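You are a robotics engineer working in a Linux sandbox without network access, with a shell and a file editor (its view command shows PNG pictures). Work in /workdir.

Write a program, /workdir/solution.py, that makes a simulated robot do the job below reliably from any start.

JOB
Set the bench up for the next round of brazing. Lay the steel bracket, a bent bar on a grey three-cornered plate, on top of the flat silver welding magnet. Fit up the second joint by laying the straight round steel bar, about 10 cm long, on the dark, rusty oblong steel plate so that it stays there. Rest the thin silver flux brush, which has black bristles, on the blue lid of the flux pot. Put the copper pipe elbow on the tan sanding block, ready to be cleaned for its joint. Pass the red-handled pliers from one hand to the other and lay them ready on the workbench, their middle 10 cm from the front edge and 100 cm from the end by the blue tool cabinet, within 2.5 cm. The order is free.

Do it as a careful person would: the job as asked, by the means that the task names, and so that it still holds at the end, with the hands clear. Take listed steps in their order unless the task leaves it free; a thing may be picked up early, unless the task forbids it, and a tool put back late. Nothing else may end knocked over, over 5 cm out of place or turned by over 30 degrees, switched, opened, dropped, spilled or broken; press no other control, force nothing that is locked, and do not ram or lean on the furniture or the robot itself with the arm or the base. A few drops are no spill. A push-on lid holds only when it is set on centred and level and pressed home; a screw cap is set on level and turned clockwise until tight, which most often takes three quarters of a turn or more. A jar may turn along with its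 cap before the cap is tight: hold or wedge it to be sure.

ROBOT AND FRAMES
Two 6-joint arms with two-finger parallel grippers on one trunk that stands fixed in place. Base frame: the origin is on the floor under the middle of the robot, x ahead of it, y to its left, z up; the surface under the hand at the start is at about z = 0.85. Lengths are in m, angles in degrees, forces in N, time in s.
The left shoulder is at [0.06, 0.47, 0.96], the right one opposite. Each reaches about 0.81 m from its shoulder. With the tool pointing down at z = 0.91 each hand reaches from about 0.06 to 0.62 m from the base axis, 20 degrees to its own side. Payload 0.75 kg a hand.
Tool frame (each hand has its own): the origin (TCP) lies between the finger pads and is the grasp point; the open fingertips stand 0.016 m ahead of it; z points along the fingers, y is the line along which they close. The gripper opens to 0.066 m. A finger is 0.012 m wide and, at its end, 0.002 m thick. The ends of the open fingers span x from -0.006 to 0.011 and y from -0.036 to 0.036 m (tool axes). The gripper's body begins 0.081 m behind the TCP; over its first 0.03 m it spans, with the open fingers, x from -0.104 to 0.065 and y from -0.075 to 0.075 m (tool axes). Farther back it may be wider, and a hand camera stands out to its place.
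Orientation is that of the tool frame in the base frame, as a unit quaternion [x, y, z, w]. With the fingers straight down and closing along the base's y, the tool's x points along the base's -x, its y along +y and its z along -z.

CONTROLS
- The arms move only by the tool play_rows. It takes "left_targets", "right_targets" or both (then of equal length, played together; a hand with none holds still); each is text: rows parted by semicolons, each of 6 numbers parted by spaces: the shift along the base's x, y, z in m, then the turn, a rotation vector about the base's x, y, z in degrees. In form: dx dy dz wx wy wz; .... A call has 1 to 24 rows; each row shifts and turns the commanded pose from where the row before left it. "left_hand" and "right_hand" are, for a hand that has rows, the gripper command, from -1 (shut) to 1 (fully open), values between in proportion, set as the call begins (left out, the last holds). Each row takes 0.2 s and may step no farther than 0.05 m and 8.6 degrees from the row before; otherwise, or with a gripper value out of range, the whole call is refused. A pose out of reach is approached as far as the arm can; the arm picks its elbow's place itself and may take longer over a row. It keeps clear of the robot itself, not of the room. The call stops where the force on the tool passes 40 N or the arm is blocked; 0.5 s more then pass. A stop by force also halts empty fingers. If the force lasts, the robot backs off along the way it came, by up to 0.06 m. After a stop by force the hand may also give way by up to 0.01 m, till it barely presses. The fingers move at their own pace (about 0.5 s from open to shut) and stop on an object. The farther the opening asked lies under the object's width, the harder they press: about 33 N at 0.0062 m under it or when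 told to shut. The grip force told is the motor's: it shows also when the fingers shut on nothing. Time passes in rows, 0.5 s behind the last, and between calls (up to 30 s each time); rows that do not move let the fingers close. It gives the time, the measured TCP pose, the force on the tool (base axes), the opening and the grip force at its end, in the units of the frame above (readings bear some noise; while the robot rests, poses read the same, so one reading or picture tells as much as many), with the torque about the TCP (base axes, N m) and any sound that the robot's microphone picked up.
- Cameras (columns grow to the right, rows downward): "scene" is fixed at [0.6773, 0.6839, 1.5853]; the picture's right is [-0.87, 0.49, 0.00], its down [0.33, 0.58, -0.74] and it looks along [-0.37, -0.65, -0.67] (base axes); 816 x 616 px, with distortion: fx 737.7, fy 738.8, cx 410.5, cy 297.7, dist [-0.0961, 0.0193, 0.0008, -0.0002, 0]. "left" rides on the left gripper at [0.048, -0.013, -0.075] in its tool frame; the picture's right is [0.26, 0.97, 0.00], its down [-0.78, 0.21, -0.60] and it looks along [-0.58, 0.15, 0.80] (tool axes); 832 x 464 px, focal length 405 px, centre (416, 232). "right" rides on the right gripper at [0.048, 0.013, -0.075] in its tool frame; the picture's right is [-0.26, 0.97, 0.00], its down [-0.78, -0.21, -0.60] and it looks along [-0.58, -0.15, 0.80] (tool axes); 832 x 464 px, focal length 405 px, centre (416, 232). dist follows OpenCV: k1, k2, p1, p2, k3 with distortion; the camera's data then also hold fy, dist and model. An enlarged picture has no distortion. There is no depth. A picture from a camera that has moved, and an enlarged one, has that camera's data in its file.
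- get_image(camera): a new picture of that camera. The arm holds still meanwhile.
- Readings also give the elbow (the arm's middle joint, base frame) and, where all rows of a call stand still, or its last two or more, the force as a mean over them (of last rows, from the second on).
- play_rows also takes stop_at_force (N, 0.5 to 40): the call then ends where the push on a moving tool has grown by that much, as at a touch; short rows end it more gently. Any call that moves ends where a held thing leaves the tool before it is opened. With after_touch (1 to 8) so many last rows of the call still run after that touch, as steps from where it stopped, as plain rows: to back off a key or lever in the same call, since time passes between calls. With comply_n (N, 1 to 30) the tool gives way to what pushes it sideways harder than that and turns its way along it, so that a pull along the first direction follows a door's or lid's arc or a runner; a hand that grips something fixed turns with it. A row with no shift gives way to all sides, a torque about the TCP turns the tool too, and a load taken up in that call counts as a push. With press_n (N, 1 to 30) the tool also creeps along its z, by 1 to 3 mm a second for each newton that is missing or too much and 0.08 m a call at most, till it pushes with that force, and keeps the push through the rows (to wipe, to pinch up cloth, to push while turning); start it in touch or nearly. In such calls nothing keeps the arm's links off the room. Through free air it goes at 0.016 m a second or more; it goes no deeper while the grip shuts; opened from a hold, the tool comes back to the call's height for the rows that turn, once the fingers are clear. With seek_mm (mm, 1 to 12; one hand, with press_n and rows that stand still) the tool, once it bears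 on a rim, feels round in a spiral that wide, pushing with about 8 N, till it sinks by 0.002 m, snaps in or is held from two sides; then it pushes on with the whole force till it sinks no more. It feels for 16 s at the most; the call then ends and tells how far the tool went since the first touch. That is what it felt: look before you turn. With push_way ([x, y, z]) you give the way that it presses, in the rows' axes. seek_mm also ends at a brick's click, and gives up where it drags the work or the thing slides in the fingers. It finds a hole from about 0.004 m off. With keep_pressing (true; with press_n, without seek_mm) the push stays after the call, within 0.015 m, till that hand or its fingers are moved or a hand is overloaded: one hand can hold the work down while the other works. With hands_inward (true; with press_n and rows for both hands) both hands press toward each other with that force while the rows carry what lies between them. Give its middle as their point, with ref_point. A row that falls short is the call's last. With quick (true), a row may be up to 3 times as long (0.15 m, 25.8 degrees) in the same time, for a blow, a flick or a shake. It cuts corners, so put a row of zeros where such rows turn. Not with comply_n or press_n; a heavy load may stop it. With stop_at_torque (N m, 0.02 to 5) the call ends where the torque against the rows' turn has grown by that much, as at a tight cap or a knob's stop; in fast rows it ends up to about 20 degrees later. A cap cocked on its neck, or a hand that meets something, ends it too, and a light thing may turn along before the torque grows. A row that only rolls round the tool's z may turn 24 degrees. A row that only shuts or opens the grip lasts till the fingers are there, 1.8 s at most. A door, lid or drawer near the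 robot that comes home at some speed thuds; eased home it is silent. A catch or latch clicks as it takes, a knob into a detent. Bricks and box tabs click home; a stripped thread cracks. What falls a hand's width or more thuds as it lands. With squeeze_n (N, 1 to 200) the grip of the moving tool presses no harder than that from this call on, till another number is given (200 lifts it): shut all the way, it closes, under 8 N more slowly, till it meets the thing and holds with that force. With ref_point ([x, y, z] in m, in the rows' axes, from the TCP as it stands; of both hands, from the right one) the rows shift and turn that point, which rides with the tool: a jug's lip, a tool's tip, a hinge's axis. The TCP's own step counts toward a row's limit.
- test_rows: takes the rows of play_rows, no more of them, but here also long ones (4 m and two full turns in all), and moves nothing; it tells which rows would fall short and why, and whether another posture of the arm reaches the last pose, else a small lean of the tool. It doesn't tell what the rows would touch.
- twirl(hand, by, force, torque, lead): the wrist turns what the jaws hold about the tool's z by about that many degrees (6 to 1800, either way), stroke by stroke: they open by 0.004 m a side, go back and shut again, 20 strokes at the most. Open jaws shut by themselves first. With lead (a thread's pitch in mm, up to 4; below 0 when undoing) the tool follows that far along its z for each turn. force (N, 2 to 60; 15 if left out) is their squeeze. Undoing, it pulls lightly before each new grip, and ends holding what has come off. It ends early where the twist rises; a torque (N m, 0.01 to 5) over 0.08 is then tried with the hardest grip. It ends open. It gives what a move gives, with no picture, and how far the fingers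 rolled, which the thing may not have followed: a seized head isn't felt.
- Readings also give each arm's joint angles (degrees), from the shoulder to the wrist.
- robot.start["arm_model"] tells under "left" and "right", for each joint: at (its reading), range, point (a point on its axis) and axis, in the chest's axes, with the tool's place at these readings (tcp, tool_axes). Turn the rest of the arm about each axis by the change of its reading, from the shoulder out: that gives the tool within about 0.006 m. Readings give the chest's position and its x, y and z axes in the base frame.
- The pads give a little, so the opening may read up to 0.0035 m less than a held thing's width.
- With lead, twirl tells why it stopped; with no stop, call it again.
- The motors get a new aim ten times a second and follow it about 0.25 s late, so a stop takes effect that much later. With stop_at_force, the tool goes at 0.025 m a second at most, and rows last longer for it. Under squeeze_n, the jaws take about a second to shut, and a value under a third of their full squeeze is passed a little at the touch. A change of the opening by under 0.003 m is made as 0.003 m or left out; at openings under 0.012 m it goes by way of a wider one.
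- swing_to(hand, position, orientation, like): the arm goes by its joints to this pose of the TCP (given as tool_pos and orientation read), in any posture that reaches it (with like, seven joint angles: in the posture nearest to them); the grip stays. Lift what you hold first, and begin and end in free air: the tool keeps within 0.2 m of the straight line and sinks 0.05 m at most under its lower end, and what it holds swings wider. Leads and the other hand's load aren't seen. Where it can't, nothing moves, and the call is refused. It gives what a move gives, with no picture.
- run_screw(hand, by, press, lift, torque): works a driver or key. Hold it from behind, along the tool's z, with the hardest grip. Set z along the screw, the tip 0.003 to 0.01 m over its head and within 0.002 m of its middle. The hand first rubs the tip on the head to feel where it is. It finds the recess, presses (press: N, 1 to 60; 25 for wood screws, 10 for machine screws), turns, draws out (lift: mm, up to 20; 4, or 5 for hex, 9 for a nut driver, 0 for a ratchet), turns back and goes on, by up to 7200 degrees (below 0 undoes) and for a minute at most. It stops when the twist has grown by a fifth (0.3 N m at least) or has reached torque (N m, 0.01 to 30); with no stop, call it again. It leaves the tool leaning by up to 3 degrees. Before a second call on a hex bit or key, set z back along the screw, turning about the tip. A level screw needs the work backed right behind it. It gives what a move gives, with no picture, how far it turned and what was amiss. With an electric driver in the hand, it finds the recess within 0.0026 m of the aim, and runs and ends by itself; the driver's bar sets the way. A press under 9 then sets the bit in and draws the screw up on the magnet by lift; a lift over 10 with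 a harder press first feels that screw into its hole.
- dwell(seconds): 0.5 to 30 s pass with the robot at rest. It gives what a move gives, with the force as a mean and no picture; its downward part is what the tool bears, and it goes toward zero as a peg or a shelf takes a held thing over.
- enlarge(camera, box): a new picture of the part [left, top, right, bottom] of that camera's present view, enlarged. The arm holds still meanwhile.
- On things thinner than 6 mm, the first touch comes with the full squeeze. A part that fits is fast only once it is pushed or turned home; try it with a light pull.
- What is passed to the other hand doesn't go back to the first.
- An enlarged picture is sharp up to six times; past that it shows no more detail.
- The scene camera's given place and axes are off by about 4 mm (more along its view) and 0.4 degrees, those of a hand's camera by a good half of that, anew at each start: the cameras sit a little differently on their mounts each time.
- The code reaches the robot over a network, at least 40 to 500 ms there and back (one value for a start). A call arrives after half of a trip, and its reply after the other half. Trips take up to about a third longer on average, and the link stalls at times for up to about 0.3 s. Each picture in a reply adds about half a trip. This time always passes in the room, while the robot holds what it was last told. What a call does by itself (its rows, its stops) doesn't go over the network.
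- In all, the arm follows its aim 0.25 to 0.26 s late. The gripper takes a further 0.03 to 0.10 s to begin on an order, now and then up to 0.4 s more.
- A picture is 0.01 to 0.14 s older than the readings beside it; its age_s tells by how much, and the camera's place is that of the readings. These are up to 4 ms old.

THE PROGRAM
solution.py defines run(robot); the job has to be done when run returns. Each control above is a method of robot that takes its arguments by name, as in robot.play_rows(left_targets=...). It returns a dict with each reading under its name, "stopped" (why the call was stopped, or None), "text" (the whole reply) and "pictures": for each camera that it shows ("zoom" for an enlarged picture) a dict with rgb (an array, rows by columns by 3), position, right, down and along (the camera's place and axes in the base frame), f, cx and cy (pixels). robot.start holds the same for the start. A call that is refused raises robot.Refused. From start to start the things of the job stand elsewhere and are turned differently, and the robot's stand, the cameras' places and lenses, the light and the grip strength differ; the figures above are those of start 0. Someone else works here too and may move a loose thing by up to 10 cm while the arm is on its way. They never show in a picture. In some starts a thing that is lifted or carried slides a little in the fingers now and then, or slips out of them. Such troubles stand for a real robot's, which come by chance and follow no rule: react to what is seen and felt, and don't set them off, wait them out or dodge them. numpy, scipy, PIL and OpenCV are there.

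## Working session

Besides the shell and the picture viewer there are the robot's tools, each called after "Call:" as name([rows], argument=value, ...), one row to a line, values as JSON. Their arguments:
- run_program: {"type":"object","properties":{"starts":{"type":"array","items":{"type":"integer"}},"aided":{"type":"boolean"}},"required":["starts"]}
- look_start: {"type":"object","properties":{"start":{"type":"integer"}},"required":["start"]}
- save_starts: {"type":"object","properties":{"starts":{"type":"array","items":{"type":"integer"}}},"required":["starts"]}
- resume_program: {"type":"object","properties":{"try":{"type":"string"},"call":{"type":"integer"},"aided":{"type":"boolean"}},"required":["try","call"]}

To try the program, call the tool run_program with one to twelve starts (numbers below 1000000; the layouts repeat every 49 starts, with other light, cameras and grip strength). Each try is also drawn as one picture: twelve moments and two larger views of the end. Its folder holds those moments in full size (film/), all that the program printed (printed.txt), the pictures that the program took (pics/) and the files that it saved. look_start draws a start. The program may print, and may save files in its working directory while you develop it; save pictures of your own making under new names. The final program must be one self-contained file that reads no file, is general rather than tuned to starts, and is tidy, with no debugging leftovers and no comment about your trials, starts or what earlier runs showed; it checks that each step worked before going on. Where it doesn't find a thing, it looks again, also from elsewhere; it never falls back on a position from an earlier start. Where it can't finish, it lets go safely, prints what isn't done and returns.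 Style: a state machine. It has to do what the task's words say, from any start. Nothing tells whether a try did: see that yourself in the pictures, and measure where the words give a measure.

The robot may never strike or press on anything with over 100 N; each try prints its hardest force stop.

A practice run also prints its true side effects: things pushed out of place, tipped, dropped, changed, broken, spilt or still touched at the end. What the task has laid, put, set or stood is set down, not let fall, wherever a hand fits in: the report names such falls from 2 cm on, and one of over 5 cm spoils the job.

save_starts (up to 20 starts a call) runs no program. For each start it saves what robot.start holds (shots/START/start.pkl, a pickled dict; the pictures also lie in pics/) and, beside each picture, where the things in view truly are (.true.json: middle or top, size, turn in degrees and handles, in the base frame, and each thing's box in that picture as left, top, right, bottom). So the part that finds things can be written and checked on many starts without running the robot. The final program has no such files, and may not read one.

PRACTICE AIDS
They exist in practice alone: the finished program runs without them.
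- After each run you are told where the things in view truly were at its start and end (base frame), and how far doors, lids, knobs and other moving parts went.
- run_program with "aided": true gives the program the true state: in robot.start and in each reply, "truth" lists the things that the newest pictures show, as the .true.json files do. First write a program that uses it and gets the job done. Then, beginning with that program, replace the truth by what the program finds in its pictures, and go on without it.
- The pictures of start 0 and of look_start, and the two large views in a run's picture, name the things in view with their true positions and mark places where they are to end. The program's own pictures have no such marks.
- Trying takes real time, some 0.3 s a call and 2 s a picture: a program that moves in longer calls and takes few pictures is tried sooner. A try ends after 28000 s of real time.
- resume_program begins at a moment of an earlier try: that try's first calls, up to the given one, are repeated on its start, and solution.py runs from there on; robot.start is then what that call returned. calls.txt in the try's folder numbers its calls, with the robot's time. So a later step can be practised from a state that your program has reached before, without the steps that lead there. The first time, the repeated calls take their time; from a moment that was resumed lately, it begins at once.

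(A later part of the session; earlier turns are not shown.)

Call:
run_program(starts=[69,74,76,77,78,79,80,81,82,83], aided=true)

```text
start 69: the program ran to its end; ended at 598 s after 325 calls; force stops 0; side effects: none; picture: runs/024_start69/film.png
truly, at the start (base frame, m): brazed steel bracket middle [0.255, -0.232, 0.855], turned 166.0 degrees; welding magnet top top [0.44, -0.224, 0.871], turned -120.0 degrees; round steel bar middle [0.26, 0.161, 0.853], turned 128.0 degrees; rusty steel plate middle [0.352, 0.125, 0.851], turned 92.0 degrees; flux brush middle [0.305, -0.071, 0.854], turned -86.0 degrees; flux pot lid middle [0.38, -0.064, 0.893], turned -90.0 degrees; copper elbow middle [0.482, 0.134, 0.862], turned -40.0 degrees; sanding block middle [0.551, -0.102, 0.865], turned -11.0 degrees; pliers middle [0.521, -0.454, 0.858], turned 0.0 degrees; workbench top top [0.6, -0.1, 0.85], turned -90.0 degrees; flux pot middle [0.38, -0.064, 0.873], turned -90.0 degrees; welding magnet middle [0.444, -0.227, 0.861], turned -90.0 degrees; steel strip middle [0.617, 0.126, 0.915], turned -96.0 degrees; short bar offcut middle [0.595, 0.001, 0.853], turned -28.0 degrees; steel strip middle [0.615, 0.221, 0.915], turned -85.0 degrees; fire brick middle [0.64, 0.176, 0.882], turned -86.0 degrees
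truly, at the end (base frame, m): brazed steel bracket middle [0.441, -0.217, 0.876], turned 134.0 degrees; welding magnet top top [0.44, -0.224, 0.871], turned -120.0 degrees; round steel bar middle [0.35, 0.124, 0.856], turned 121.0 degrees; rusty steel plate middle [0.352, 0.125, 0.851], turned 92.0 degrees; flux brush middle [0.377, -0.069, 0.903], turned -85.0 degrees; flux pot lid middle [0.381, -0.067, 0.893], turned -90.0 degrees; copper elbow middle [0.551, -0.099, 0.892], turned 134.0 degrees; sanding block middle [0.552, -0.101, 0.865], turned -11.0 degrees; pliers middle [0.303, -0.207, 0.858], turned -50.0 degrees; workbench top top [0.6, -0.1, 0.85], turned -90.0 degrees; welding magnet middle [0.444, -0.227, 0.861], turned -90.0 degrees; flux pot middle [0.381, -0.067, 0.873], turned -90.0 degrees
truly, parts that move: gas knob turns from 0 (shut) to 180 (open) degrees: 0 at the start, 0 to 0 on the way, 0 at the end; vice jaw slides from 0 (shut) to 80 (open) mm: 0 at the start, 0 to 0 on the way, 0 at the end
The bench is set up.
goal [ 0.301  -0.2006  0.85  ] calls 325

start 74: the program ran to its end; ended at 636 s after 301 calls; force stops 0; side effects: none; picture: runs/024_start74/film.png
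truly, at the start (base frame, m): brazed steel bracket middle [0.308, -0.105, 0.855], turned 59.0 degrees; welding magnet top top [0.534, -0.11, 0.871], turned -120.0 degrees; round steel bar middle [0.328, 0.264, 0.853], turned 114.0 degrees; rusty steel plate middle [0.426, 0.357, 0.851], turned -34.0 degrees; flux brush middle [0.308, 0.01, 0.854], turned -5.0 degrees; flux pot lid middle [0.474, 0.05, 0.893], turned -90.0 degrees; copper elbow middle [0.547, 0.306, 0.862], turned -153.0 degrees; sanding block middle [0.588, 0.038, 0.865], turned -10.0 degrees; pliers middle [0.525, -0.289, 0.858], turned 0.0 degrees; workbench top top [0.65, -0.05, 0.85], turned -90.0 degrees; flux pot middle [0.474, 0.05, 0.873], turned -90.0 degrees; welding magnet middle [0.538, -0.113, 0.861], turned -90.0 degrees; steel strip middle [0.711, 0.24, 0.915], turned -96.0 degrees; short bar offcut middle [0.689, 0.115, 0.853], turned -28.0 degrees; steel strip middle [0.709, 0.335, 0.915], turned -85.0 degrees; fire brick middle [0.734, 0.29, 0.882], turned -86.0 degrees
truly, at the end (base frame, m): brazed steel bracket middle [0.517, -0.118, 0.876], turned -105.0 degrees; welding magnet top top [0.534, -0.11, 0.871], turned -120.0 degrees; round steel bar middle [0.426, 0.357, 0.856], turned 116.0 degrees; rusty steel plate middle [0.426, 0.357, 0.851], turned -34.0 degrees; flux brush middle [0.471, 0.046, 0.903], turned -54.0 degrees; flux pot lid middle [0.475, 0.048, 0.893], turned -90.0 degrees; copper elbow middle [0.592, 0.031, 0.893], turned -69.0 degrees; sanding block middle [0.589, 0.037, 0.865], turned -10.0 degrees; pliers middle [0.353, -0.148, 0.858], turned 100.0 degrees; workbench top top [0.65, -0.05, 0.85], turned -90.0 degrees
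truly, parts that move: gas knob turns from 0 (shut) to 180 (open) degrees: 0 at the start, 0 to 0 on the way, 0 at the end
The bench is set up.
goal [ 0.357  -0.1559  0.85  ] calls 301

start 76: the program ran to its end; ended at 522 s after 255 calls; force stops 0; side effects: none; picture: runs/024_start76/film.png
truly, at the start (base frame, m): brazed steel bracket middle [0.432, -0.133, 0.855], turned 174.0 degrees; welding magnet top top [0.622, -0.06, 0.871], turned -120.0 degrees; round steel bar middle [0.503, 0.187, 0.853], turned 96.0 degrees; rusty steel plate middle [0.549, 0.376, 0.851], turned 112.0 degrees; flux brush middle [0.436, -0.001, 0.854], turned -48.0 degrees; flux pot lid middle [0.562, 0.1, 0.893], turned -90.0 degrees; copper elbow middle [0.603, 0.198, 0.862], turned -84.0 degrees; sanding block middle [0.692, 0.1, 0.865], turned 0.0 degrees; pliers middle [0.674, -0.248, 0.858], turned 0.0 degrees; workbench top top [0.6, 0.0, 0.85], turned -90.0 degrees; flux pot middle [0.562, 0.1, 0.873], turned -90.0 degrees; welding magnet middle [0.626, -0.063, 0.861], turned -90.0 degrees
truly, at the end (base frame, m): brazed steel bracket middle [0.621, -0.061, 0.876], turned -145.0 degrees; welding magnet top top [0.622, -0.06, 0.871], turned -120.0 degrees; round steel bar middle [0.549, 0.377, 0.856], turned 81.0 degrees; rusty steel plate middle [0.549, 0.376, 0.851], turned 112.0 degrees; flux brush middle [0.564, 0.096, 0.903], turned -42.0 degrees; flux pot lid middle [0.563, 0.099, 0.893], turned -90.0 degrees; copper elbow middle [0.693, 0.102, 0.892], turned -37.0 degrees; sanding block middle [0.693, 0.1, 0.865], turned 0.0 degrees; pliers middle [0.301, -0.102, 0.858], turned 72.0 degrees; workbench top top [0.6, 0.0, 0.85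], turned -90.0 degrees
truly, parts that move: gas knob turns from 0 (shut) to 180 (open) degrees: 0 at the start, 0 to 0 on the way, 0 at the end; igniter button slides from 0 (shut) to 6 (open) mm: -0 at the start, -0 to -0 on the way, -0 at the end
The bench is set up.
goal [ 0.301  -0.0965  0.85  ] calls 255

start 77: the program ran to its end; ended at 536 s after 317 calls; force stops 0; side effects: none; picture: runs/024_start77/film.png
truly, at the start (base frame, m): brazed steel bracket middle [0.315, -0.251, 0.855], turned -70.0 degrees; welding magnet top top [0.49, -0.198, 0.871], turned -120.0 degrees; round steel bar middle [0.368, 0.052, 0.853], turned -178.0 degrees; rusty steel plate middle [0.398, 0.235, 0.851], turned -73.0 degrees; flux brush middle [0.308, -0.036, 0.854], turned -159.0 degrees; flux pot lid middle [0.43, -0.038, 0.893], turned -90.0 degrees; copper elbow middle [0.494, 0.142, 0.862], turned -143.0 degrees; sanding block middle [0.541, -0.03, 0.865], turned 66.0 degrees; pliers middle [0.54, -0.439, 0.858], turned 0.0 degrees; workbench top top [0.65, -0.1, 0.85], turned -90.0 degrees; welding magnet middle [0.494, -0.201, 0.861], turned -90.0 degrees; flux pot middle [0.43, -0.038, 0.873], turned -90.0 degrees; gas knob middle [0.708, -0.463, 1.18], turned to 0.0 degrees (shut 0.0, open 180.0); gas cylinder middle [0.72, -0.5, 0.988], turned 18.0 degrees; gas torch head middle [0.736, -0.55, 1.207], turned 18.0 degrees; short bar offcut middle [0.645, 0.027, 0.853], turned -28.0 degrees
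truly, at the end (base frame, m): brazed steel bracket middle [0.488, -0.2, 0.876], turned -65.0 degrees; welding magnet top top [0.49, -0.198, 0.871], turned -120.0 degrees; round steel bar middle [0.401, 0.237, 0.856], turned 147.0 degrees; rusty steel plate middle [0.398, 0.235, 0.851], turned -73.0 degrees; flux brush middle [0.425, -0.035, 0.903], turned -134.0 degrees; flux pot lid middle [0.431, -0.037, 0.893], turned -90.0 degrees; copper elbow middle [0.54, -0.02, 0.892], turned 165.0 degrees; sanding block middle [0.541, -0.03, 0.865], turned 66.0 degrees; pliers middle [0.344, -0.206, 0.858], turned -52.0 degrees; workbench top top [0.65, -0.1, 0.85], turned -90.0 degrees; welding magnet middle [0.494, -0.201, 0.861], turned -90.0 degrees; flux pot middle [0.431, -0.037, 0.873], turned -90.0 degrees
truly, parts that move: gas knob turns from 0 (shut) to 180 (open) degrees: 0 at the start, 0 to 0 on the way, 0 at the end; vice jaw slides from 0 (shut) to 80 (open) mm: 0 at the start, 0 to 0 on the way, 0 at the end
The bench is set up.
goal [ 0.353  -0.2033  0.85  ] calls 317

start 78: the program ran to its end; ended at 444 s after 241 calls; force stops 0; side effects: none; picture: runs/024_start78/film.png
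truly, at the start (base frame, m): brazed steel bracket middle [0.286, -0.176, 0.855], turned -55.0 degrees; welding magnet top top [0.44, -0.201, 0.871], turned -120.0 degrees; round steel bar middle [0.325, 0.15, 0.853], turned -74.0 degrees; rusty steel plate middle [0.409, 0.211, 0.851], turned 15.0 degrees; flux brush middle [0.251, -0.005, 0.854], turned 79.0 degrees; flux pot lid middle [0.38, -0.041, 0.893], turned -90.0 degrees; copper elbow middle [0.515, 0.109, 0.862], turned -63.0 degrees; sanding block middle [0.488, -0.042, 0.865], turned 62.0 degrees; pliers middle [0.447, -0.479, 0.858], turned 0.0 degrees; workbench top top [0.6, -0.1, 0.85], turned -90.0 degrees; flux pot middle [0.38, -0.041, 0.873], turned -90.0 degrees; welding magnet middle [0.444, -0.204, 0.861], turned -90.0 degrees; steel strip middle [0.617, 0.149, 0.915], turned -96.0 degrees; short bar offcut middle [0.595, 0.024, 0.853], turned -28.0 degrees; steel strip middle [0.615, 0.244, 0.915], turned -85.0 degrees; fire brick middle [0.64, 0.199, 0.882], turned -86.0 degrees
truly, at the end (base frame, m): brazed steel bracket middle [0.449, -0.204, 0.876], turned 14.0 degrees; welding magnet top top [0.44, -0.201, 0.871], turned -120.0 degrees; round steel bar middle [0.403, 0.207, 0.856], turned -26.0 degrees; rusty steel plate middle [0.409, 0.211, 0.851], turned 15.0 degrees; flux brush middle [0.387, -0.041, 0.903], turned 80.0 degrees; flux pot lid middle [0.381, -0.041, 0.893], turned -90.0 degrees; copper elbow middle [0.487, -0.044, 0.892], turned -68.0 degrees; sanding block middle [0.489, -0.043, 0.865], turned 62.0 degrees; pliers middle [0.294, -0.208, 0.858], turned -51.0 degrees; workbench top top [0.6, -0.1, 0.85], turned -90.0 degrees; welding magnet middle [0.444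, -0.204, 0.861], turned -90.0 degrees; flux pot middle [0.381, -0.041, 0.873], turned -90.0 degrees
truly, parts that move: gas knob turns from 0 (shut) to 180 (open) degrees: 0 at the start, 0 to 0 on the way, 0 at the end; igniter button slides from 0 (shut) to 6 (open) mm: -0 at the start, -0 to -0 on the way, -0 at the end; vice jaw slides from 0 (shut) to 80 (open) mm: 0 at the start, 0 to 0 on the way, 0 at the end
The bench is set up.
goal [ 0.295  -0.2079  0.85  ] calls 241

start 79: the program ran to its end; ended at 617 s after 356 calls; force stops 0; side effects: none; picture: runs/024_start79/film.png
truly, at the start (base frame, m): brazed steel bracket middle [0.323, -0.163, 0.855], turned 27.0 degrees; welding magnet top top [0.562, -0.16, 0.871], turned -120.0 degrees; round steel bar middle [0.364, 0.186, 0.853], turned -18.0 degrees; rusty steel plate middle [0.494, 0.176, 0.851], turned -97.0 degrees; flux brush middle [0.29, 0.003, 0.854], turned 73.0 degrees; flux pot lid middle [0.502, 0.0, 0.893], turned -90.0 degrees; copper elbow middle [0.623, 0.227, 0.862], turned 84.0 degrees; sanding block middle [0.609, -0.036, 0.865], turned -178.0 degrees; pliers middle [0.628, -0.282, 0.858], turned 0.0 degrees; workbench top top [0.65, -0.1, 0.85], turned -90.0 degrees; flux pot middle [0.502, 0.0, 0.873], turned -90.0 degrees; welding magnet middle [0.566, -0.163, 0.861], turned -90.0 degrees
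truly, at the end (base frame, m): brazed steel bracket middle [0.548, -0.164, 0.876], turned -106.0 degrees; welding magnet top top [0.562, -0.16, 0.871], turned -120.0 degrees; round steel bar middle [0.492, 0.175, 0.856], turned -56.0 degrees; rusty steel plate middle [0.495, 0.176, 0.851], turned -97.0 degrees; flux brush middle [0.496, 0.0, 0.903], turned 119.0 degrees; flux pot lid middle [0.503, -0.002, 0.893], turned -90.0 degrees; copper elbow middle [0.616, -0.039, 0.893], turned 32.0 degrees; sanding block middle [0.61, -0.035, 0.865], turned -178.0 degrees; pliers middle [0.352, -0.207, 0.858], turned -61.0 degrees; workbench top top [0.65, -0.1, 0.85], turned -90.0 degrees
truly, parts that move: gas knob turns from 0 (shut) to 180 (open) degrees: 0 at the start, 0 to 0 on the way, 0 at the end; igniter button slides from 0 (shut) to 6 (open) mm: -0 at the start, -0 to -0 on the way, -0 at the end
The bench is set up.
goal [ 0.357 -0.209  0.85 ] calls 356

start 80: the program ran to its end; ended at 604 s after 292 calls; force stops 0; side effects: none; picture: runs/024_start80/film.png
truly, at the start (base frame, m): brazed steel bracket middle [0.375, -0.151, 0.855], turned 23.0 degrees; welding magnet top top [0.594, -0.06, 0.871], turned -120.0 degrees; round steel bar middle [0.357, 0.251, 0.853], turned 4.0 degrees; rusty steel plate middle [0.51, 0.377, 0.851], turned -34.0 degrees; flux brush middle [0.3, 0.18, 0.854], turned -172.0 degrees; flux pot lid middle [0.534, 0.1, 0.893], turned -90.0 degrees; copper elbow middle [0.636, 0.25, 0.862], turned 34.0 degrees; sanding block middle [0.664, 0.1, 0.865], turned 0.0 degrees; pliers middle [0.693, -0.212, 0.858], turned 0.0 degrees; workbench top top [0.6, 0.0, 0.85], turned -90.0 degrees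; flux pot middle [0.534, 0.1, 0.873], turned -90.0 degrees; welding magnet middle [0.598, -0.063, 0.861], turned -90.0 degrees
truly, at the end (base frame, m): brazed steel bracket middle [0.59, -0.06, 0.876], turned -146.0 degrees; welding magnet top top [0.594, -0.06, 0.871], turned -120.0 degrees; round steel bar middle [0.513, 0.376, 0.856], turned 6.0 degrees; rusty steel plate middle [0.511, 0.377, 0.851], turned -34.0 degrees; flux brush middle [0.53, 0.102, 0.903], turned 147.0 degrees; flux pot lid middle [0.535, 0.099, 0.893], turned -90.0 degrees; copper elbow middle [0.664, 0.105, 0.892], turned 63.0 degrees; sanding block middle [0.664, 0.1, 0.865], turned 0.0 degrees; pliers middle [0.303, -0.089, 0.858], turned 138.0 degrees; workbench top top [0.6, 0.0, 0.85], turned -90.0 degrees
truly, parts that move: gas knob turns from 0 (shut) to 180 (open) degrees: 0 at the start, 0 to 0 on the way, 0 at the end
The bench is set up.
goal [ 0.299  -0.0933  0.85  ] calls 292

start 81: the program ran to its end; ended at 681 s after 329 calls; force stops 0; side effects: none; picture: runs/024_start81/film.png
truly, at the start (base frame, m): brazed steel bracket middle [0.35, -0.258, 0.855], turned 166.0 degrees; welding magnet top top [0.502, -0.21, 0.871], turned -120.0 degrees; round steel bar middle [0.232, 0.151, 0.853], turned -116.0 degrees; rusty steel plate middle [0.347, 0.138, 0.851], turned -180.0 degrees; flux brush middle [0.296, -0.035, 0.854], turned 31.0 degrees; flux pot lid middle [0.442, -0.05, 0.893], turned -90.0 degrees; copper elbow middle [0.508, 0.04, 0.862], turned -126.0 degrees; sanding block middle [0.538, -0.074, 0.865], turned 95.0 degrees; pliers middle [0.393, -0.497, 0.858], turned 0.0 degrees; workbench top top [0.6, -0.15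, 0.85], turned -90.0 degrees; welding magnet middle [0.506, -0.213, 0.861], turned -90.0 degrees; flux pot middle [0.442, -0.05, 0.873], turned -90.0 degrees; short bar offcut middle [0.657, 0.015, 0.853], turned -28.0 degrees; steel strip middle [0.679, 0.14, 0.915], turned -96.0 degrees
truly, at the end (base frame, m): brazed steel bracket middle [0.504, -0.207, 0.876], turned 134.0 degrees; welding magnet top top [0.502, -0.21, 0.871], turned -120.0 degrees; round steel bar middle [0.347, 0.139, 0.856], turned -140.0 degrees; rusty steel plate middle [0.347, 0.138, 0.851], turned -180.0 degrees; flux brush middle [0.443, -0.05, 0.903], turned 72.0 degrees; flux pot lid middle [0.443, -0.049, 0.893], turned -90.0 degrees; copper elbow middle [0.536, -0.067, 0.893], turned 56.0 degrees; sanding block middle [0.539, -0.073, 0.865], turned 95.0 degrees; pliers middle [0.299, -0.25, 0.858], turned -61.0 degrees; workbench top top [0.6, -0.15, 0.85], turned -90.0 degrees; flux pot middle [0.443, -0.049, 0.873], turned -90.0 degrees; welding magnet middle [0.506, -0.213, 0.861], turned -90.0 degrees
truly, parts that move: vice jaw slides from 0 (shut) to 80 (open) mm: 0 at the start, 0 to 0 on the way, 0 at the end; vice screw bar turns from 0 (shut) to 200 (open) degrees: 0 at the start, 0 to 0 on the way, 0 at the end; gas knob turns from 0 (shut) to 180 (open) degrees: 0 at the start, 0 to 0 on the way, 0 at the end
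The bench is set up.
goal [ 0.301  -0.2604  0.85  ] calls 329

start 82: the program ran to its end; ended at 463 s after 252 calls; force stops 0; side effects: none; picture: runs/024_start82/film.png
truly, at the start (base frame, m): brazed steel bracket middle [0.257, -0.102, 0.855], turned -6.0 degrees; welding magnet top top [0.44, -0.072, 0.871], turned -120.0 degrees; round steel bar middle [0.356, 0.223, 0.853], turned 18.0 degrees; rusty steel plate middle [0.441, 0.338, 0.851], turned 53.0 degrees; flux brush middle [0.275, 0.064, 0.854], turned 105.0 degrees; flux pot lid middle [0.38, 0.088, 0.893], turned -90.0 degrees; copper elbow middle [0.449, 0.234, 0.862], turned -73.0 degrees; sanding block middle [0.534, 0.063, 0.865], turned 164.0 degrees; pliers middle [0.317, -0.307, 0.858], turned 0.0 degrees; workbench top top [0.6, -0.1, 0.85], turned -90.0 degrees; flux pot middle [0.38, 0.088, 0.873], turned -90.0 degrees; welding magnet middle [0.444, -0.075, 0.861], turned -90.0 degrees; short bar offcut middle [0.595, 0.153, 0.853], turned -28.0 degrees; steel strip middle [0.617, 0.278, 0.915], turned -96.0 degrees; steel strip middle [0.615, 0.373, 0.915], turned -85.0 degrees; fire brick middle [0.64, 0.328, 0.882], turned -86.0 degrees
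truly, at the end (base frame, m): brazed steel bracket middle [0.437, -0.074, 0.876], turned -65.0 degrees; welding magnet top top [0.44, -0.072, 0.871], turned -120.0 degrees; round steel bar middle [0.442, 0.333, 0.856], turned 23.0 degrees; rusty steel plate middle [0.441, 0.338, 0.851], turned 53.0 degrees; flux brush middle [0.376, 0.09, 0.903], turned 104.0 degrees; flux pot lid middle [0.38, 0.088, 0.893], turned -90.0 degrees; copper elbow middle [0.534, 0.062, 0.892], turned -64.0 degrees; sanding block middle [0.535, 0.062, 0.865], turned 164.0 degrees; pliers middle [0.299, -0.206, 0.858], turned -49.0 degrees; workbench top top [0.6, -0.1, 0.85], turned -90.0 degrees; flux pot middle [0.38, 0.088, 0.873], turned -90.0 degrees; welding magnet middle [0.444, -0.075, 0.861], turned -90.0 degrees
The bench is set up.
goal [ 0.293  -0.2058  0.85  ] calls 252

start 83: the program ran to its end; ended at 434 s after 265 calls; force stops 0; side effects: none; picture: runs/024_start83/film.png
truly, at the start (base frame, m): brazed steel bracket middle [0.311, -0.093, 0.855], turned 90.0 degrees; welding magnet top top [0.44, -0.076, 0.871], turned -120.0 degrees; round steel bar middle [0.229, 0.368, 0.853], turned 68.0 degrees; rusty steel plate middle [0.349, 0.321, 0.851], turned -32.0 degrees; flux brush middle [0.293, 0.094, 0.854], turned -87.0 degrees; flux pot lid middle [0.38, 0.084, 0.893], turned -90.0 degrees; copper elbow middle [0.46, 0.189, 0.862], turned -75.0 degrees; sanding block middle [0.496, 0.061, 0.865], turned -22.0 degrees; pliers middle [0.431, -0.362, 0.858], turned 0.0 degrees; workbench top top [0.6, -0.05, 0.85], turned -90.0 degrees; welding magnet middle [0.444, -0.079, 0.861], turned -90.0 degrees; flux pot middle [0.38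, 0.084, 0.873], turned -90.0 degrees; short bar offcut middle [0.595, 0.149, 0.853], turned -28.0 degrees; steel strip middle [0.617, 0.274, 0.915], turned -96.0 degrees; steel strip middle [0.615, 0.369, 0.915], turned -85.0 degrees; fire brick middle [0.64, 0.324, 0.882], turned -86.0 degrees
truly, at the end (base frame, m): brazed steel bracket middle [0.434, -0.072, 0.876], turned 134.0 degrees; welding magnet top top [0.44, -0.076, 0.871], turned -120.0 degrees; round steel bar middle [0.349, 0.321, 0.856], turned 109.0 degrees; rusty steel plate middle [0.349, 0.321, 0.851], turned -32.0 degrees; flux brush middle [0.379, 0.083, 0.903], turned -85.0 degrees; flux pot lid middle [0.38, 0.084, 0.893], turned -90.0 degrees; copper elbow middle [0.501, 0.061, 0.892], turned -71.0 degrees; sanding block middle [0.498, 0.059, 0.865], turned -22.0 degrees; pliers middle [0.299, -0.156, 0.858], turned -41.0 degrees; workbench top top [0.6, -0.05, 0.85], turned -90.0 degrees; flux pot middle [0.38, 0.084, 0.873], turned -90.0 degrees; welding magnet middle [0.444, -0.079, 0.861], turned -90.0 degrees
truly, parts that move: gas knob turns from 0 (shut) to 180 (open) degrees: 0 at the start, 0 to 0 on the way, 0 at the end
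The bench is set up.
goal [ 0.292  -0.1488  0.85  ] calls 265
```

```bash
cd /workdir && sed -n 375,392p src/p2_motion.py && cat build.sh && awk 'length>120{print FILENAME": "FNR": "length}' src/*.py
```

```text
            if sunk > 0.8 * MM:
                behind = min(behind, 0.9 * MM)
            if behind > 2.6 * least or (step - sunk > 0.8 * MM and self.push > free + 6):
                return height
        raise Mishap(f"the {self.side} hand has met no surface")

    def relax(self):
        """Takes most of the push off what the hand rests on, without lifting it."""
        posture = self.posture
        self.play([Posture.tool_pose(self.shoulder, posture.angles + posture.lag(-0.4 * self.directions) + self.offsets)])

    def ease_off(self):
        """Raises the command bit by bit, till the hand just leaves what it presses on."""
        height = self.reading[2, 3]
        command = self.commands_for([shifted(self.reading, 4 * MM * UP)], self.reading)[-1]
        for short in np.arange(7, -8, -1.5) * MM:
            self.play([shifted(command, -short * UP)])
            if self.reading[2, 3] > height + 0.4 * MM:
#!/bin/sh
# build.sh [dev]: joins the parts into solution.py
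cd /workdir; cat src/p1_vision.py src/p2_motion.py src/p3_plan.py src/p4_job.py > solution.py
[ "$1" = dev ] && cat src/dev.py >> solution.py
cat src/p1_vision.py src/p2_motion.py src/p3_plan.py src/p4_job.py > tools/sol.py
python3 -c "import ast;ast.parse(open('/workdir/solution.py').read())"; wc -l solution.py
src/exp_grips.py: 8: 250
src/exp_grips.py: 9: 223
src/exp_grips.py: 14: 162
src/exp_grips.py: 23: 127
src/exp_grips.py: 29: 136
src/exp_grips.py: 38: 131
src/exp_grips.py: 41: 322
src/exp_grips.py: 44: 155
src/p2_motion.py: 384: 122
```

```bash
cd /workdir && cat src/p4_job.py
```

```text
# ---------------------------------------------------------------------------------------------
# Looking.

class Eyes:
    """Takes pictures, gives them their poses on the map and finds the things in them."""

    CLEAR = 0.5     # the least clearness of a thing that counts as seen
    TRUST = 0.05    # the merit of being where a thing is known to be

    def __init__(self, robot, arms, calibration, things):
        self.robot, self.arms, self.calibration, self.things = robot, arms, calibration, things
        self.wide = View.of(robot.start["pictures"]["scene"], 0.6)
        self.top = self.grain = None
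        self.lifted = set()     # the things that may be on their supports by now
        self.refuted = []       # (shape, position) for each time that a close look has found nothing

    def scene(self, box=None):
        """The fixed camera's view, or an enlarged part of it, without the arms."""
        if box is None:
            view = View.of(self.robot.get_image(camera="scene")["pictures"]["scene"], 0.6)
        else:
            view = View.of(self.robot.enlarge(camera="scene", box=[int(side) for side in box])["pictures"]["zoom"], 1.0)
        view = view.without([solid for arm in self.arms for solid in arm.solids()], round(view.lens[0] / 100))
        if self.top:
            view.match_exposure(self.top)
        return view

    def close_up(self, point):
        """A list with the fixed camera's enlarged view of a point, if it has one."""
        size, centre = np.array(self.wide.seen.shape[::-1]), self.wide.project(point)
        if (centre < 0).any() or (centre > size).any():
            return []
        corner = np.clip(centre - size / 6, 0, size * 2 / 3)
        return [self.scene(np.r_[corner, corner + size / 3])]

    def from_above(self, area):
        """The bench as seen from above, put together from enlarged views within an area."""
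        top = self.scene().from_above(MAP_AREA, MM)
        spots = np.array([(x, y, BENCH_Z) for x in np.linspace(*area[:2], 20) for y in np.linspace(*area[2:], 30)])
        size, pixels = np.array(self.wide.seen.shape[::-1]) // 3, self.wide.project(spots)
        for corner in np.array(list(itertools.product(range(3), repeat=2))) * size:
            if ((pixels > corner) & (pixels < corner + size)).all(1).sum() > 5:
                tile = self.scene(np.r_[corner, corner + size])
                if tile.match_exposure(top):
                    top.paste(tile)
        return top

    def hand(self, arm):
        """A hand camera's view. Matching it to the map also teaches the calibration."""
        view = View.of(self.robot.get_image(camera=arm.side)["pictures"][arm.side], 1.0)
        given, posture = view.pose, arm.posture
        view = view.at(arm.pose @ np.linalg.inv(posture.pose) @ given).without(arm.solids(True), 10)
        view = view.at(nudged(given, self.calibration.error(arm, posture, True), posture.pose[:3, 3]))
        view = view.without([solid for other in self.arms if other is not arm for solid in other.solids()], 8)
        fix = self.grain.register(self.others_out(view, (), 4), arm.pose[:3, 3], self.calibration.doubt(arm, posture))
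        if fix and self.calibration.learn(arm, given, fix):
            view = view.at(fix.view.pose)
        view.match_exposure(self.top)
        return view

    def others_out(self, view, kept, margin=1):
        return view.without([solid for shape, pose in self.things.items() if shape not in kept
                             for solid in shape.solids(pose)], margin)

    def seen(self, sighting):
        return sighting is not None and sighting.clearness > self.CLEAR and sighting.share > 0.3

    def find(self, shape, views, area=None):
        """Looks for a thing on the bench and on its support, and notes where it is."""
        support, alone = SUPPORTS.get(shape), [self.others_out(view, (shape,)) for view in views]
        sightings = [shape.search(alone, area or shape.area)]
        if shape in self.things:
            as_known = self.look_again(shape, views)
            as_known.merit += self.TRUST
            sightings += [as_known] if shape.whole(alone, as_known.pose) else []
        if shape in self.lifted and support in self.things:
            under = self.things[support]
            sighting = shape.search([self.others_out(view, (shape, support)) for view in views],
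                                    around(under[:3, 3], support.radius), under[2, 3] + support.top, 3)
            if sighting and support.beside(under, sighting.pose[None, :3, 3])[0] < 5 * MM:
                sightings.append(sighting)
        sightings = list(filter(self.seen, sightings))
        if sightings:
            self.things[shape] = max(sightings, key=lambda sighting: sighting.merit).pose
        return bool(sightings)

    def find_torch(self, views):
        """The torch stands where the views show the bands of its bottle orange, and nothing beside it."""
        spots = np.dstack(np.meshgrid(np.arange(*MAP_AREA[:2], 6 * MM), np.arange(*MAP_AREA[2:], 6 * MM), BENCH_Z))
        on = [(33, turn, height, 1, -1) for turn in (-65, -30, 0, 30, 65) for height in (12, 30, 180, 205)]
        off = [(46, turn, 0, -2, 0) for turn in (-90, -45, 0, 45, 90)] + [(46, turn, 190, -2, 0) for turn in (-90, 90)]
        votes = 0.0
        for view, (radius, turn, height, orange, wood) in itertools.product(views, on + off):
            outward = unit((view.position - spots) * (1, 1, 0)) @ spin("z", turn)
            tone, seen = view.sample(spots + (radius * outward + height * UP) * MM)
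            votes = votes + seen * (orange * colour_match(tone, "orange") + wood * colour_match(tone, "wood"))
        if votes.max() > 3.5:
            self.things[TORCH] = frame(spots[np.unravel_index(votes.argmax(), votes.shape)])

    def find_all(self, views):
        """Finds everything anew: in all views together, or else in one of them."""
        self.things.clear()
        self.find_torch(views)
        for shape in SEARCH_ORDER:
            any(self.find(shape, choice) for choice in [views] + [[view] for view in views if len(views) > 1])

    def find_anew(self, shapes):
        """Looks for lost things with the fixed camera, but not where a close look has refuted them."""
        top = self.from_above(WORK_AREA)
        for shape in shapes:
            self.things.pop(shape, None)
        for shape in sorted(shapes, key=SEARCH_ORDER.index):
            wrong = [spot for other, spot in self.refuted if other is shape]
            if self.find(shape, [top]) and any(np.linalg.norm(self.things[shape][:3, 3] - spot) < 8 * MM
                                               for spot in wrong):
                del self.things[shape]

    def look_again(self, shape, views):
        """A sighting near where a thing is known to be, else how little of it shows just there."""
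        pose = self.things[shape]
        kept = (shape, SUPPORTS.get(shape)) if pose[2, 3] > BENCH_Z + MM else (shape,)
        views = [self.others_out(view, kept) for view in views]
        sighting = shape.fit(views, pose, 6 * MM)
        if len(views) > 1 and not self.seen(sighting):
            sighting = max((shape.fit([view], pose, 6 * MM) for view in views), key=lambda single: single.merit)
        return sighting if self.seen(sighting) else Sighting(pose, *np.ravel(shape.rate(views, pose[None])))

    def in_hand(self, grasp, views):
        """The pose of a held thing, which may have slid along its length and swung about the pads."""
        pose = grasp.load_pose()
        swing = pose[:3, 1] / grasp.shape.radius
        twists = np.array([np.r_[pose[:3, 0], 0, 0, 0], np.r_[np.cross(pose[:3, :3] @ grasp.pad, swing), swing]])
        return grasp.shape.fit(views, pose, 24 * MM, twists).pose

    def follow(self, shape, views, thorough):
        """Brings a thing's pose up to date, unless it is hidden. Gives how far it has moved."""
        known, sighting = self.things[shape], self.look_again(shape, views)
        if self.seen(sighting) and not thorough:
            self.things[shape] = sighting.pose
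        elif sighting.share > 0.3 and not self.find(shape, views, around(known[:3, 3], 0.15)):
            self.refuted.append((shape, self.things.pop(shape)[:3, 3]))
            raise Mishap(f"the {shape.name} is not where it was")
        turn = wrap(yaw_of(self.things[shape]) - yaw_of(known), shape.period)
        self.things[shape] = lying(*self.things[shape][:3, 3], yaw_of(known) + turn)
        return np.linalg.norm(self.things[shape][:3, 3] - known[:3, 3]) + abs(np.radians(turn)) * shape.radius


# ---------------------------------------------------------------------------------------------
# The job. Each state does one step and gives the state that follows.

class Job:
    TRIES = 12              # for each thing
    MISHAPS = 30            # in all

    def __init__(self, robot):
        self.robot = robot
        self.calibration = Calibration(np.array(robot.start["pictures"]["scene"]["position"]))
        readings = dict(robot.start)
        self.arms = [Arm(robot, side, readings, self.calibration) for side in ("left", "right")]
        self.arms[0].partner, self.arms[1].partner = self.arms[::-1]
        self.planner = Planner(self.arms)
        self.things = self.planner.things
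        self.eyes = Eyes(robot, self.arms, self.calibration, self.things)
        self.plan = None
        self.load = None        # the grasp by which a thing is held
        self.refuge = None      # a pose in which that thing can be put back
        self.holders = {shape: [] for shape in SUPPORTS}        # the arms that have held each thing, in turn
        self.parked = set()
        self.tries = dict.fromkeys(SUPPORTS, 0)
        self.searches = self.mishaps = 0

    def run(self):
        state = self.map_bench
        while state:
            try:
                state = state()
            except (Mishap, self.robot.Refused) as mishap:
                print(f"{state.__name__}: {mishap}")
                self.mishaps += 1
                state = self.recover if self.mishaps < self.MISHAPS else self.finish

    # Moves that the states share.

    def travel(self, arm, goal):
        load = self.load if self.load and self.load.arm is arm else None
        self.parked.discard(arm)
        if arm.pose[2, 3] > CRUISE + 0.04:
            arm.anchor()
        for corner in self.planner.route(arm, goal, load):
            arm.move(corner, Arm.CAREFUL if load else Arm.BRISK, 8 * MM)

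    def bring(self, goal):
        """Takes the hand with the load to a pose, and checks that it holds it as before."""
        self.travel(self.load.arm, goal)
        if not self.holds(self.load):
            raise Mishap(f"the {self.load.shape.name} has slipped")

    def park(self, *arms):
        for arm in arms:
            if arm not in self.parked:
                self.travel(arm, frame(arm.shoulder + (0.06, -0.21 * arm.sign, 0.09), tool_axes(-65 * arm.sign, 0)))
                self.parked.add(arm)

    def look_at(self, arm, shape, like):
        """Takes a hand to where it sees a thing well, and gives its view."""
        pose = self.planner.viewpoint(arm, shape, like)
        if pose is None:
            raise Mishap(f"the {arm.side} hand has no place to look from")
        self.travel(arm, pose)
        return self.eyes.hand(arm)

    def look_over(self, arm, x, y, yaw):
        self.travel(arm, frame((x, y, BENCH_Z + 0.21), tool_axes(yaw, 0)))
        return self.eyes.hand(arm)

    def take(self, grasp):
        """Shuts the hand, and checks that it has got the thing."""
        grasp.arm.set_opening(0)
        if not self.holds(grasp):
            raise Mishap(f"the {grasp.arm.side} hand closed to {grasp.arm.width / MM:.0f} mm, "
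                         f"not on the {grasp.shape.name}")
        self.eyes.lifted.add(grasp.shape)
        if grasp.arm not in self.holders[grasp.shape]:
            self.holders[grasp.shape].append(grasp.arm)

    def let_go(self, place):
        """Opens the hand where the load has touched down, and lifts it clear."""
        grasp = self.load
        grasp.arm.ease_off()
        self.load, self.things[grasp.shape] = None, place
        grasp.arm.set_opening(grasp.opening + 6 * MM)
        grasp.arm.move(shifted(grasp.arm.pose, 45 * MM * UP), Arm.GENTLE)

    def put_back(self):
        """Lays the load down at its refuge or, where that has been tried, at a free spot."""
        grasp, place, self.refuge = self.load, self.refuge, None
        self.things.pop(grasp.shape, None)
        if place is None:
            place, _ = self.planner.place_for(grasp, self.planner.free_spots(grasp.shape), grasp.load_pose())
        if place is None:
            raise Mishap(f"no place for the {grasp.shape.name}")
        self.park(grasp.arm.partner)
        self.travel(grasp.arm, grasp.over(place))
        grasp.arm.touch_down(place @ grasp.hold)
        self.let_go(place)

    @staticmethod
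    def holds(grasp):
        return -3.5 * MM < grasp.arm.width - grasp.grip.width * MM < min(5, 0.6 * grasp.grip.width) * MM

    def miss(self, shape):
        """How far a thing is from lying as it should; up to 0 is good."""
        if shape not in self.things or self.planner.target(shape) is None:
            return np.inf
        middle, support = self.planner.middle(shape), SUPPORTS[shape]
        if support is None:
            return np.linalg.norm(middle - self.planner.goal) - 9 * MM if len(self.holders[shape]) > 1 else np.inf
        if middle[2] < BENCH_Z + support.top / 2:
            return np.inf
        return support.beside(self.things[support], middle[None])[0] + 0.48 * support.depth

    def plan_for(self, shape):
        """The best plan in which the thing does not go back to a hand that has given it up."""
        planner, holders = self.planner, self.holders[shape]
        passing = shape is PLIERS and len(holders) < 2
        arms = (holders if passing else holders[1:]) or self.arms
        if passing:
            arms = [arm for arm in arms if np.linalg.norm(planner.middle(shape) - arm.shoulder) < 0.78]
            plans = [planner.plan_passing(shape, arm, self.things[shape]) for arm in arms]
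        else:
            plans = [planner.plan(shape, arms, planner.places(shape))]
        if not any(plan and plan.cost < 10 for plan in plans):
            if passing:
                for plan in filter(None, [planner.plan_passing(shape, arm) for arm in arms]):
                    plans.append(planner.plan_relay(shape, [plan.grasp.arm], [(plan.cost, plan.grasp)]))
            else:
                plans.append(planner.plan_relay(shape, arms, planner.onward(shape, arms)))
        return min(filter(None, plans), key=lambda plan: plan.cost, default=None)

    # The states.

    def map_bench(self):
        """Maps the bench with the fixed camera, and has each hand look over its side."""
        self.park(*self.arms)
        top = self.eyes.top = self.eyes.from_above(MAP_AREA)
        self.planner.front = top.edge((0.12, 0.36, -0.35, 0.15), 0, -1)
        if not self.planner.front:
            raise Mishap("the front edge of the bench was not found")
        self.eyes.find_all([top])
        self.eyes.grain = Grain(self.eyes.others_out(top, (), 3))
        self.eyes.find_all([top] + [self.look_over(arm, 0.30, 0.26 * arm.sign, yaw * arm.sign)
                                    for arm in self.arms for yaw in (0, 30)])
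        return self.choose

    def survey(self):
        """With the arms out of the way, checks that everything is where it is thought to be."""
        self.park(*self.arms)
        wide, lost = self.eyes.scene(), []
        for shape in set(SUPPORTS) | set(filter(None, SUPPORTS.values())):
            sighting = self.eyes.look_again(shape, [wide]) if shape in self.things else None
            if sighting and sighting.share > 0.3 and sighting.clearness < Eyes.CLEAR + 0.05:
                sighting = self.eyes.look_again(shape, self.eyes.close_up(self.planner.middle(shape)) or [wide])
            if not sighting or (sighting.share > 0.3 and not self.eyes.seen(sighting)):
                lost.append(shape)
            elif self.eyes.seen(sighting) and np.linalg.norm((sighting.pose - self.things[shape])[:3, 3]) > 5 * MM:
                self.things[shape] = sighting.pose
        if lost:
            self.eyes.find_anew(lost)
        return self.choose

    def search(self):
        """Looks for missing things with the hands' cameras, from several places."""
        self.searches += 1
        for y, yaw, arm in itertools.product((0.25, 0.05, 0.40), (0, -50, 40), self.arms):
            missing = [shape for shape in SEARCH_ORDER if shape not in self.things and shape is not BRICK]
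            if missing:
                self.park(*(other for other in self.arms if other is not arm))
                view = self.look_over(arm, 0.27 + 0.08 * (self.searches % 2), y * arm.sign, yaw * arm.sign)
                for shape in missing:
                    self.eyes.find(shape, [view])
        return self.choose

    def choose(self):
        """Takes the first open task that has a good plan, else the one with the best."""
        plans, missing = [], False
        for shape, support in SUPPORTS.items():
            if self.miss(shape) <= 0 or self.tries[shape] >= self.TRIES:
                continue
            if shape not in self.things or (support and support not in self.things):
                missing = True
                if not self.searches:
                    return self.search
            elif self.planner.target(shape) is None:
                return self.measure_bench
            else:
                plans += filter(None, [self.plan_for(shape)])
                if plans and plans[-1].cost < 7:
                    break
        if not plans:
            return self.search if missing and self.searches < 4 else self.finish
        self.plan = min(plans, key=lambda plan: plan.cost)
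        self.tries[self.plan.grasp.shape] += 1
        return self.approach

    def measure_bench(self):
        """Finds the end of the bench with the left hand, and from it the place for the pliers."""
        self.tries[PLIERS] += 1
        left, front = self.arms[0], self.planner.front
        self.park(self.arms[1])
        for y, yaw in ((0.02, -55), (0.22, -25), (0.36, 20)):
            self.look_over(left, front + 0.08, y, yaw)
        for y in np.arange(0.55, 0.90, 0.10):
            view = self.look_over(left, front + 0.05, y, 75)
            on_map, in_room = (nudged(left.reading, self.calibration.error(left, left.posture, True, mapped))
                               for mapped in (True, False))
            view = view.at(in_room @ np.linalg.inv(on_map) @ view.pose)
            end = view.edge((front + 0.01, front + 0.16, y - 0.08, y + 0.15), 1, 1)
            if end and not view.edge((front - 0.04, front + 0.04, end + 0.01, end + 0.13), 0, -1):
                break
        else:
            raise Mishap("the end of the bench was not found")
        y = self.calibration.on_map(np.array([front + FROM_FRONT, end - FROM_END, BENCH_Z]))[1]
        self.planner.goal = np.array([front + FROM_FRONT, y, BENCH_Z])
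        return self.choose

    def approach(self):
        """Looks at the thing from above; the plan stands only if it has stayed where it was."""
        grasp = self.plan.grasp
        self.park(*(arm for arm in self.arms if arm is not grasp.arm))
        grasp.arm.set_opening(WIDEST)
        view = self.look_at(grasp.arm, grasp.shape, self.things[grasp.shape] @ grasp.hold)
        return self.pick if self.eyes.follow(grasp.shape, [view], True) < 10 * MM else self.choose

    def pick(self):
        grasp = self.plan.grasp
        arm, shape = grasp.arm, grasp.shape
        arm.set_opening(grasp.opening)
        self.travel(arm, shifted(self.things[shape] @ grasp.hold, HOVER * UP))
        if self.eyes.follow(shape, [self.eyes.hand(arm)], False) > 12 * MM:
            return self.choose
        height = arm.touch_down(self.things[shape] @ grasp.hold)
        if height > 12 * MM:
            raise Mishap(f"the fingers have met something over the {shape.name}")
        arm.relax()
        self.take(grasp)
        self.calibration.feel(arm, height)
        self.load, self.refuge = grasp, self.things.pop(shape)
        arm.move(grasp.over(self.refuge), Arm.GENTLE, 10 * MM)
        return self.hand_over if self.plan.taker else self.deliver

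    def hand_over(self):
        """Holds the load out; the other hand sees how it hangs, and takes it."""
        giver, taker = self.load, self.plan.taker
        shape = giver.shape
        self.bring(self.plan.meeting @ giver.hold)
        giver.arm.move(self.plan.meeting @ giver.hold, Arm.GENTLE, 3 * MM)
        self.things[shape] = giver.load_pose()
        taker.arm.set_opening(WIDEST)
        self.travel(taker.arm, backed(self.things[shape] @ taker.hold, 60 * MM))
        views = [self.eyes.hand(arm) for arm in (taker.arm, giver.arm)] + self.eyes.close_up(self.planner.middle(shape))
        pose, hanging = giver.load_pose(), self.eyes.in_hand(giver, views)
        slide, _, sag = carry(np.linalg.inv(pose) @ hanging, taker.pad) - taker.pad
        if abs(slide) > 10 * MM or turn_between(pose, hanging) > 12:
            raise Mishap(f"the {shape.name} has shifted in the {giver.arm.side} hand")
        taker.hold = shifted(taker.hold, -3 * MM * UP)
        goal = pose @ shifted(taker.hold, (slide, 0, sag))
        taker.arm.move(backed(goal, 30 * MM), Arm.GENTLE, 3 * MM)
        taker.arm.move(goal, Arm.GENTLE, 2.5 * MM)
        self.take(taker)
        del self.things[shape]
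        self.load, self.refuge = taker, self.plan.place
        giver.arm.set_opening(WIDEST)
        giver.arm.move(backed(giver.arm.pose, 60 * MM), Arm.GENTLE, 10 * MM)
        self.park(giver.arm)
        return self.deliver

    def deliver(self):
        """Carries the load over its place, and plans anew if the support has moved."""
        grasp, support = self.load, SUPPORTS[self.load.shape]
        for _ in range(4):
            self.bring(grasp.over(self.plan.place))
            views = [self.eyes.hand(grasp.arm)] + self.eyes.close_up(self.plan.place[:3, 3])
            if self.plan.place[2, 3] < BENCH_Z + MM or self.follow_support(support, views):
                return self.set_down
        raise Mishap(f"the {support.name} is not seen in one place")

    def follow_support(self, support, views):
        """Moves the planned place along with the support. Tells whether that has stayed."""
        before = self.planner.middle(support)
        held = self.load.shape.solids(self.load.load_pose())
        if self.eyes.follow(support, [view.without(held, 3) for view in views], True) < 10 * MM:
            self.plan.place = shifted(self.plan.place, self.planner.middle(support) - before)
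            return True
        place, _ = self.planner.place_for(self.load, self.planner.places(self.load.shape), self.plan.place)
        if place is None:
            raise Mishap(f"the {support.name} cannot be reached with this grasp")
        self.plan.place = place
        return False

    def set_down(self):
        if self.load.arm.touch_down(self.plan.place @ self.load.hold) > 12 * MM:
            raise Mishap(f"the {self.load.shape.name} has met something over its place")
        self.let_go(self.plan.place)
        return self.inspect

    def inspect(self):
        """Sees where the thing has come to lie."""
        grasp = self.plan.taker or self.plan.grasp
        grasp.arm.set_opening(WIDEST)
        views = [self.look_at(grasp.arm, grasp.shape, grasp.arm.pose)]
        self.park(grasp.arm)
        views += self.eyes.close_up(self.planner.middle(grasp.shape))
        if self.plan.place[2, 3] > BENCH_Z + MM:
            self.eyes.follow(SUPPORTS[grasp.shape], views, False)
        self.eyes.follow(grasp.shape, views, True)
        return self.survey

    def recover(self):
        """Puts back what is still held, and frees the hands."""
        if self.plan:
            self.planner.failures.update(grasp.kind for grasp in (self.plan.grasp, self.plan.taker) if grasp)
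            self.plan = None
        if self.load:
            self.load.arm.set_opening(0)
            if self.load.arm.width < 2.5 * MM:
                self.load = None
        for arm in self.arms:
            if arm not in self.parked and not (self.load and self.load.arm is arm):
                if arm.width < 55 * MM:
                    arm.set_opening(arm.width + 20 * MM)
                arm.move(backed(arm.pose, 45 * MM), Arm.GENTLE)
        if self.load:
            self.put_back()
        return self.survey if self.eyes.grain else self.map_bench

    def finish(self):
        """Leaves the hands empty and clear, and tells what is not done."""
        for _ in range(3):
            try:
                if self.load:
                    self.put_back()
                self.park(*self.arms)
            except (Mishap, self.robot.Refused) as mishap:
                print(f"finish: {mishap}")
        left = [shape.name for shape in SUPPORTS if self.miss(shape) > 0]
        print("Not done: " + ", ".join(left) if left else "The bench is set up.")


def run(robot):
    Job(robot).run()
```

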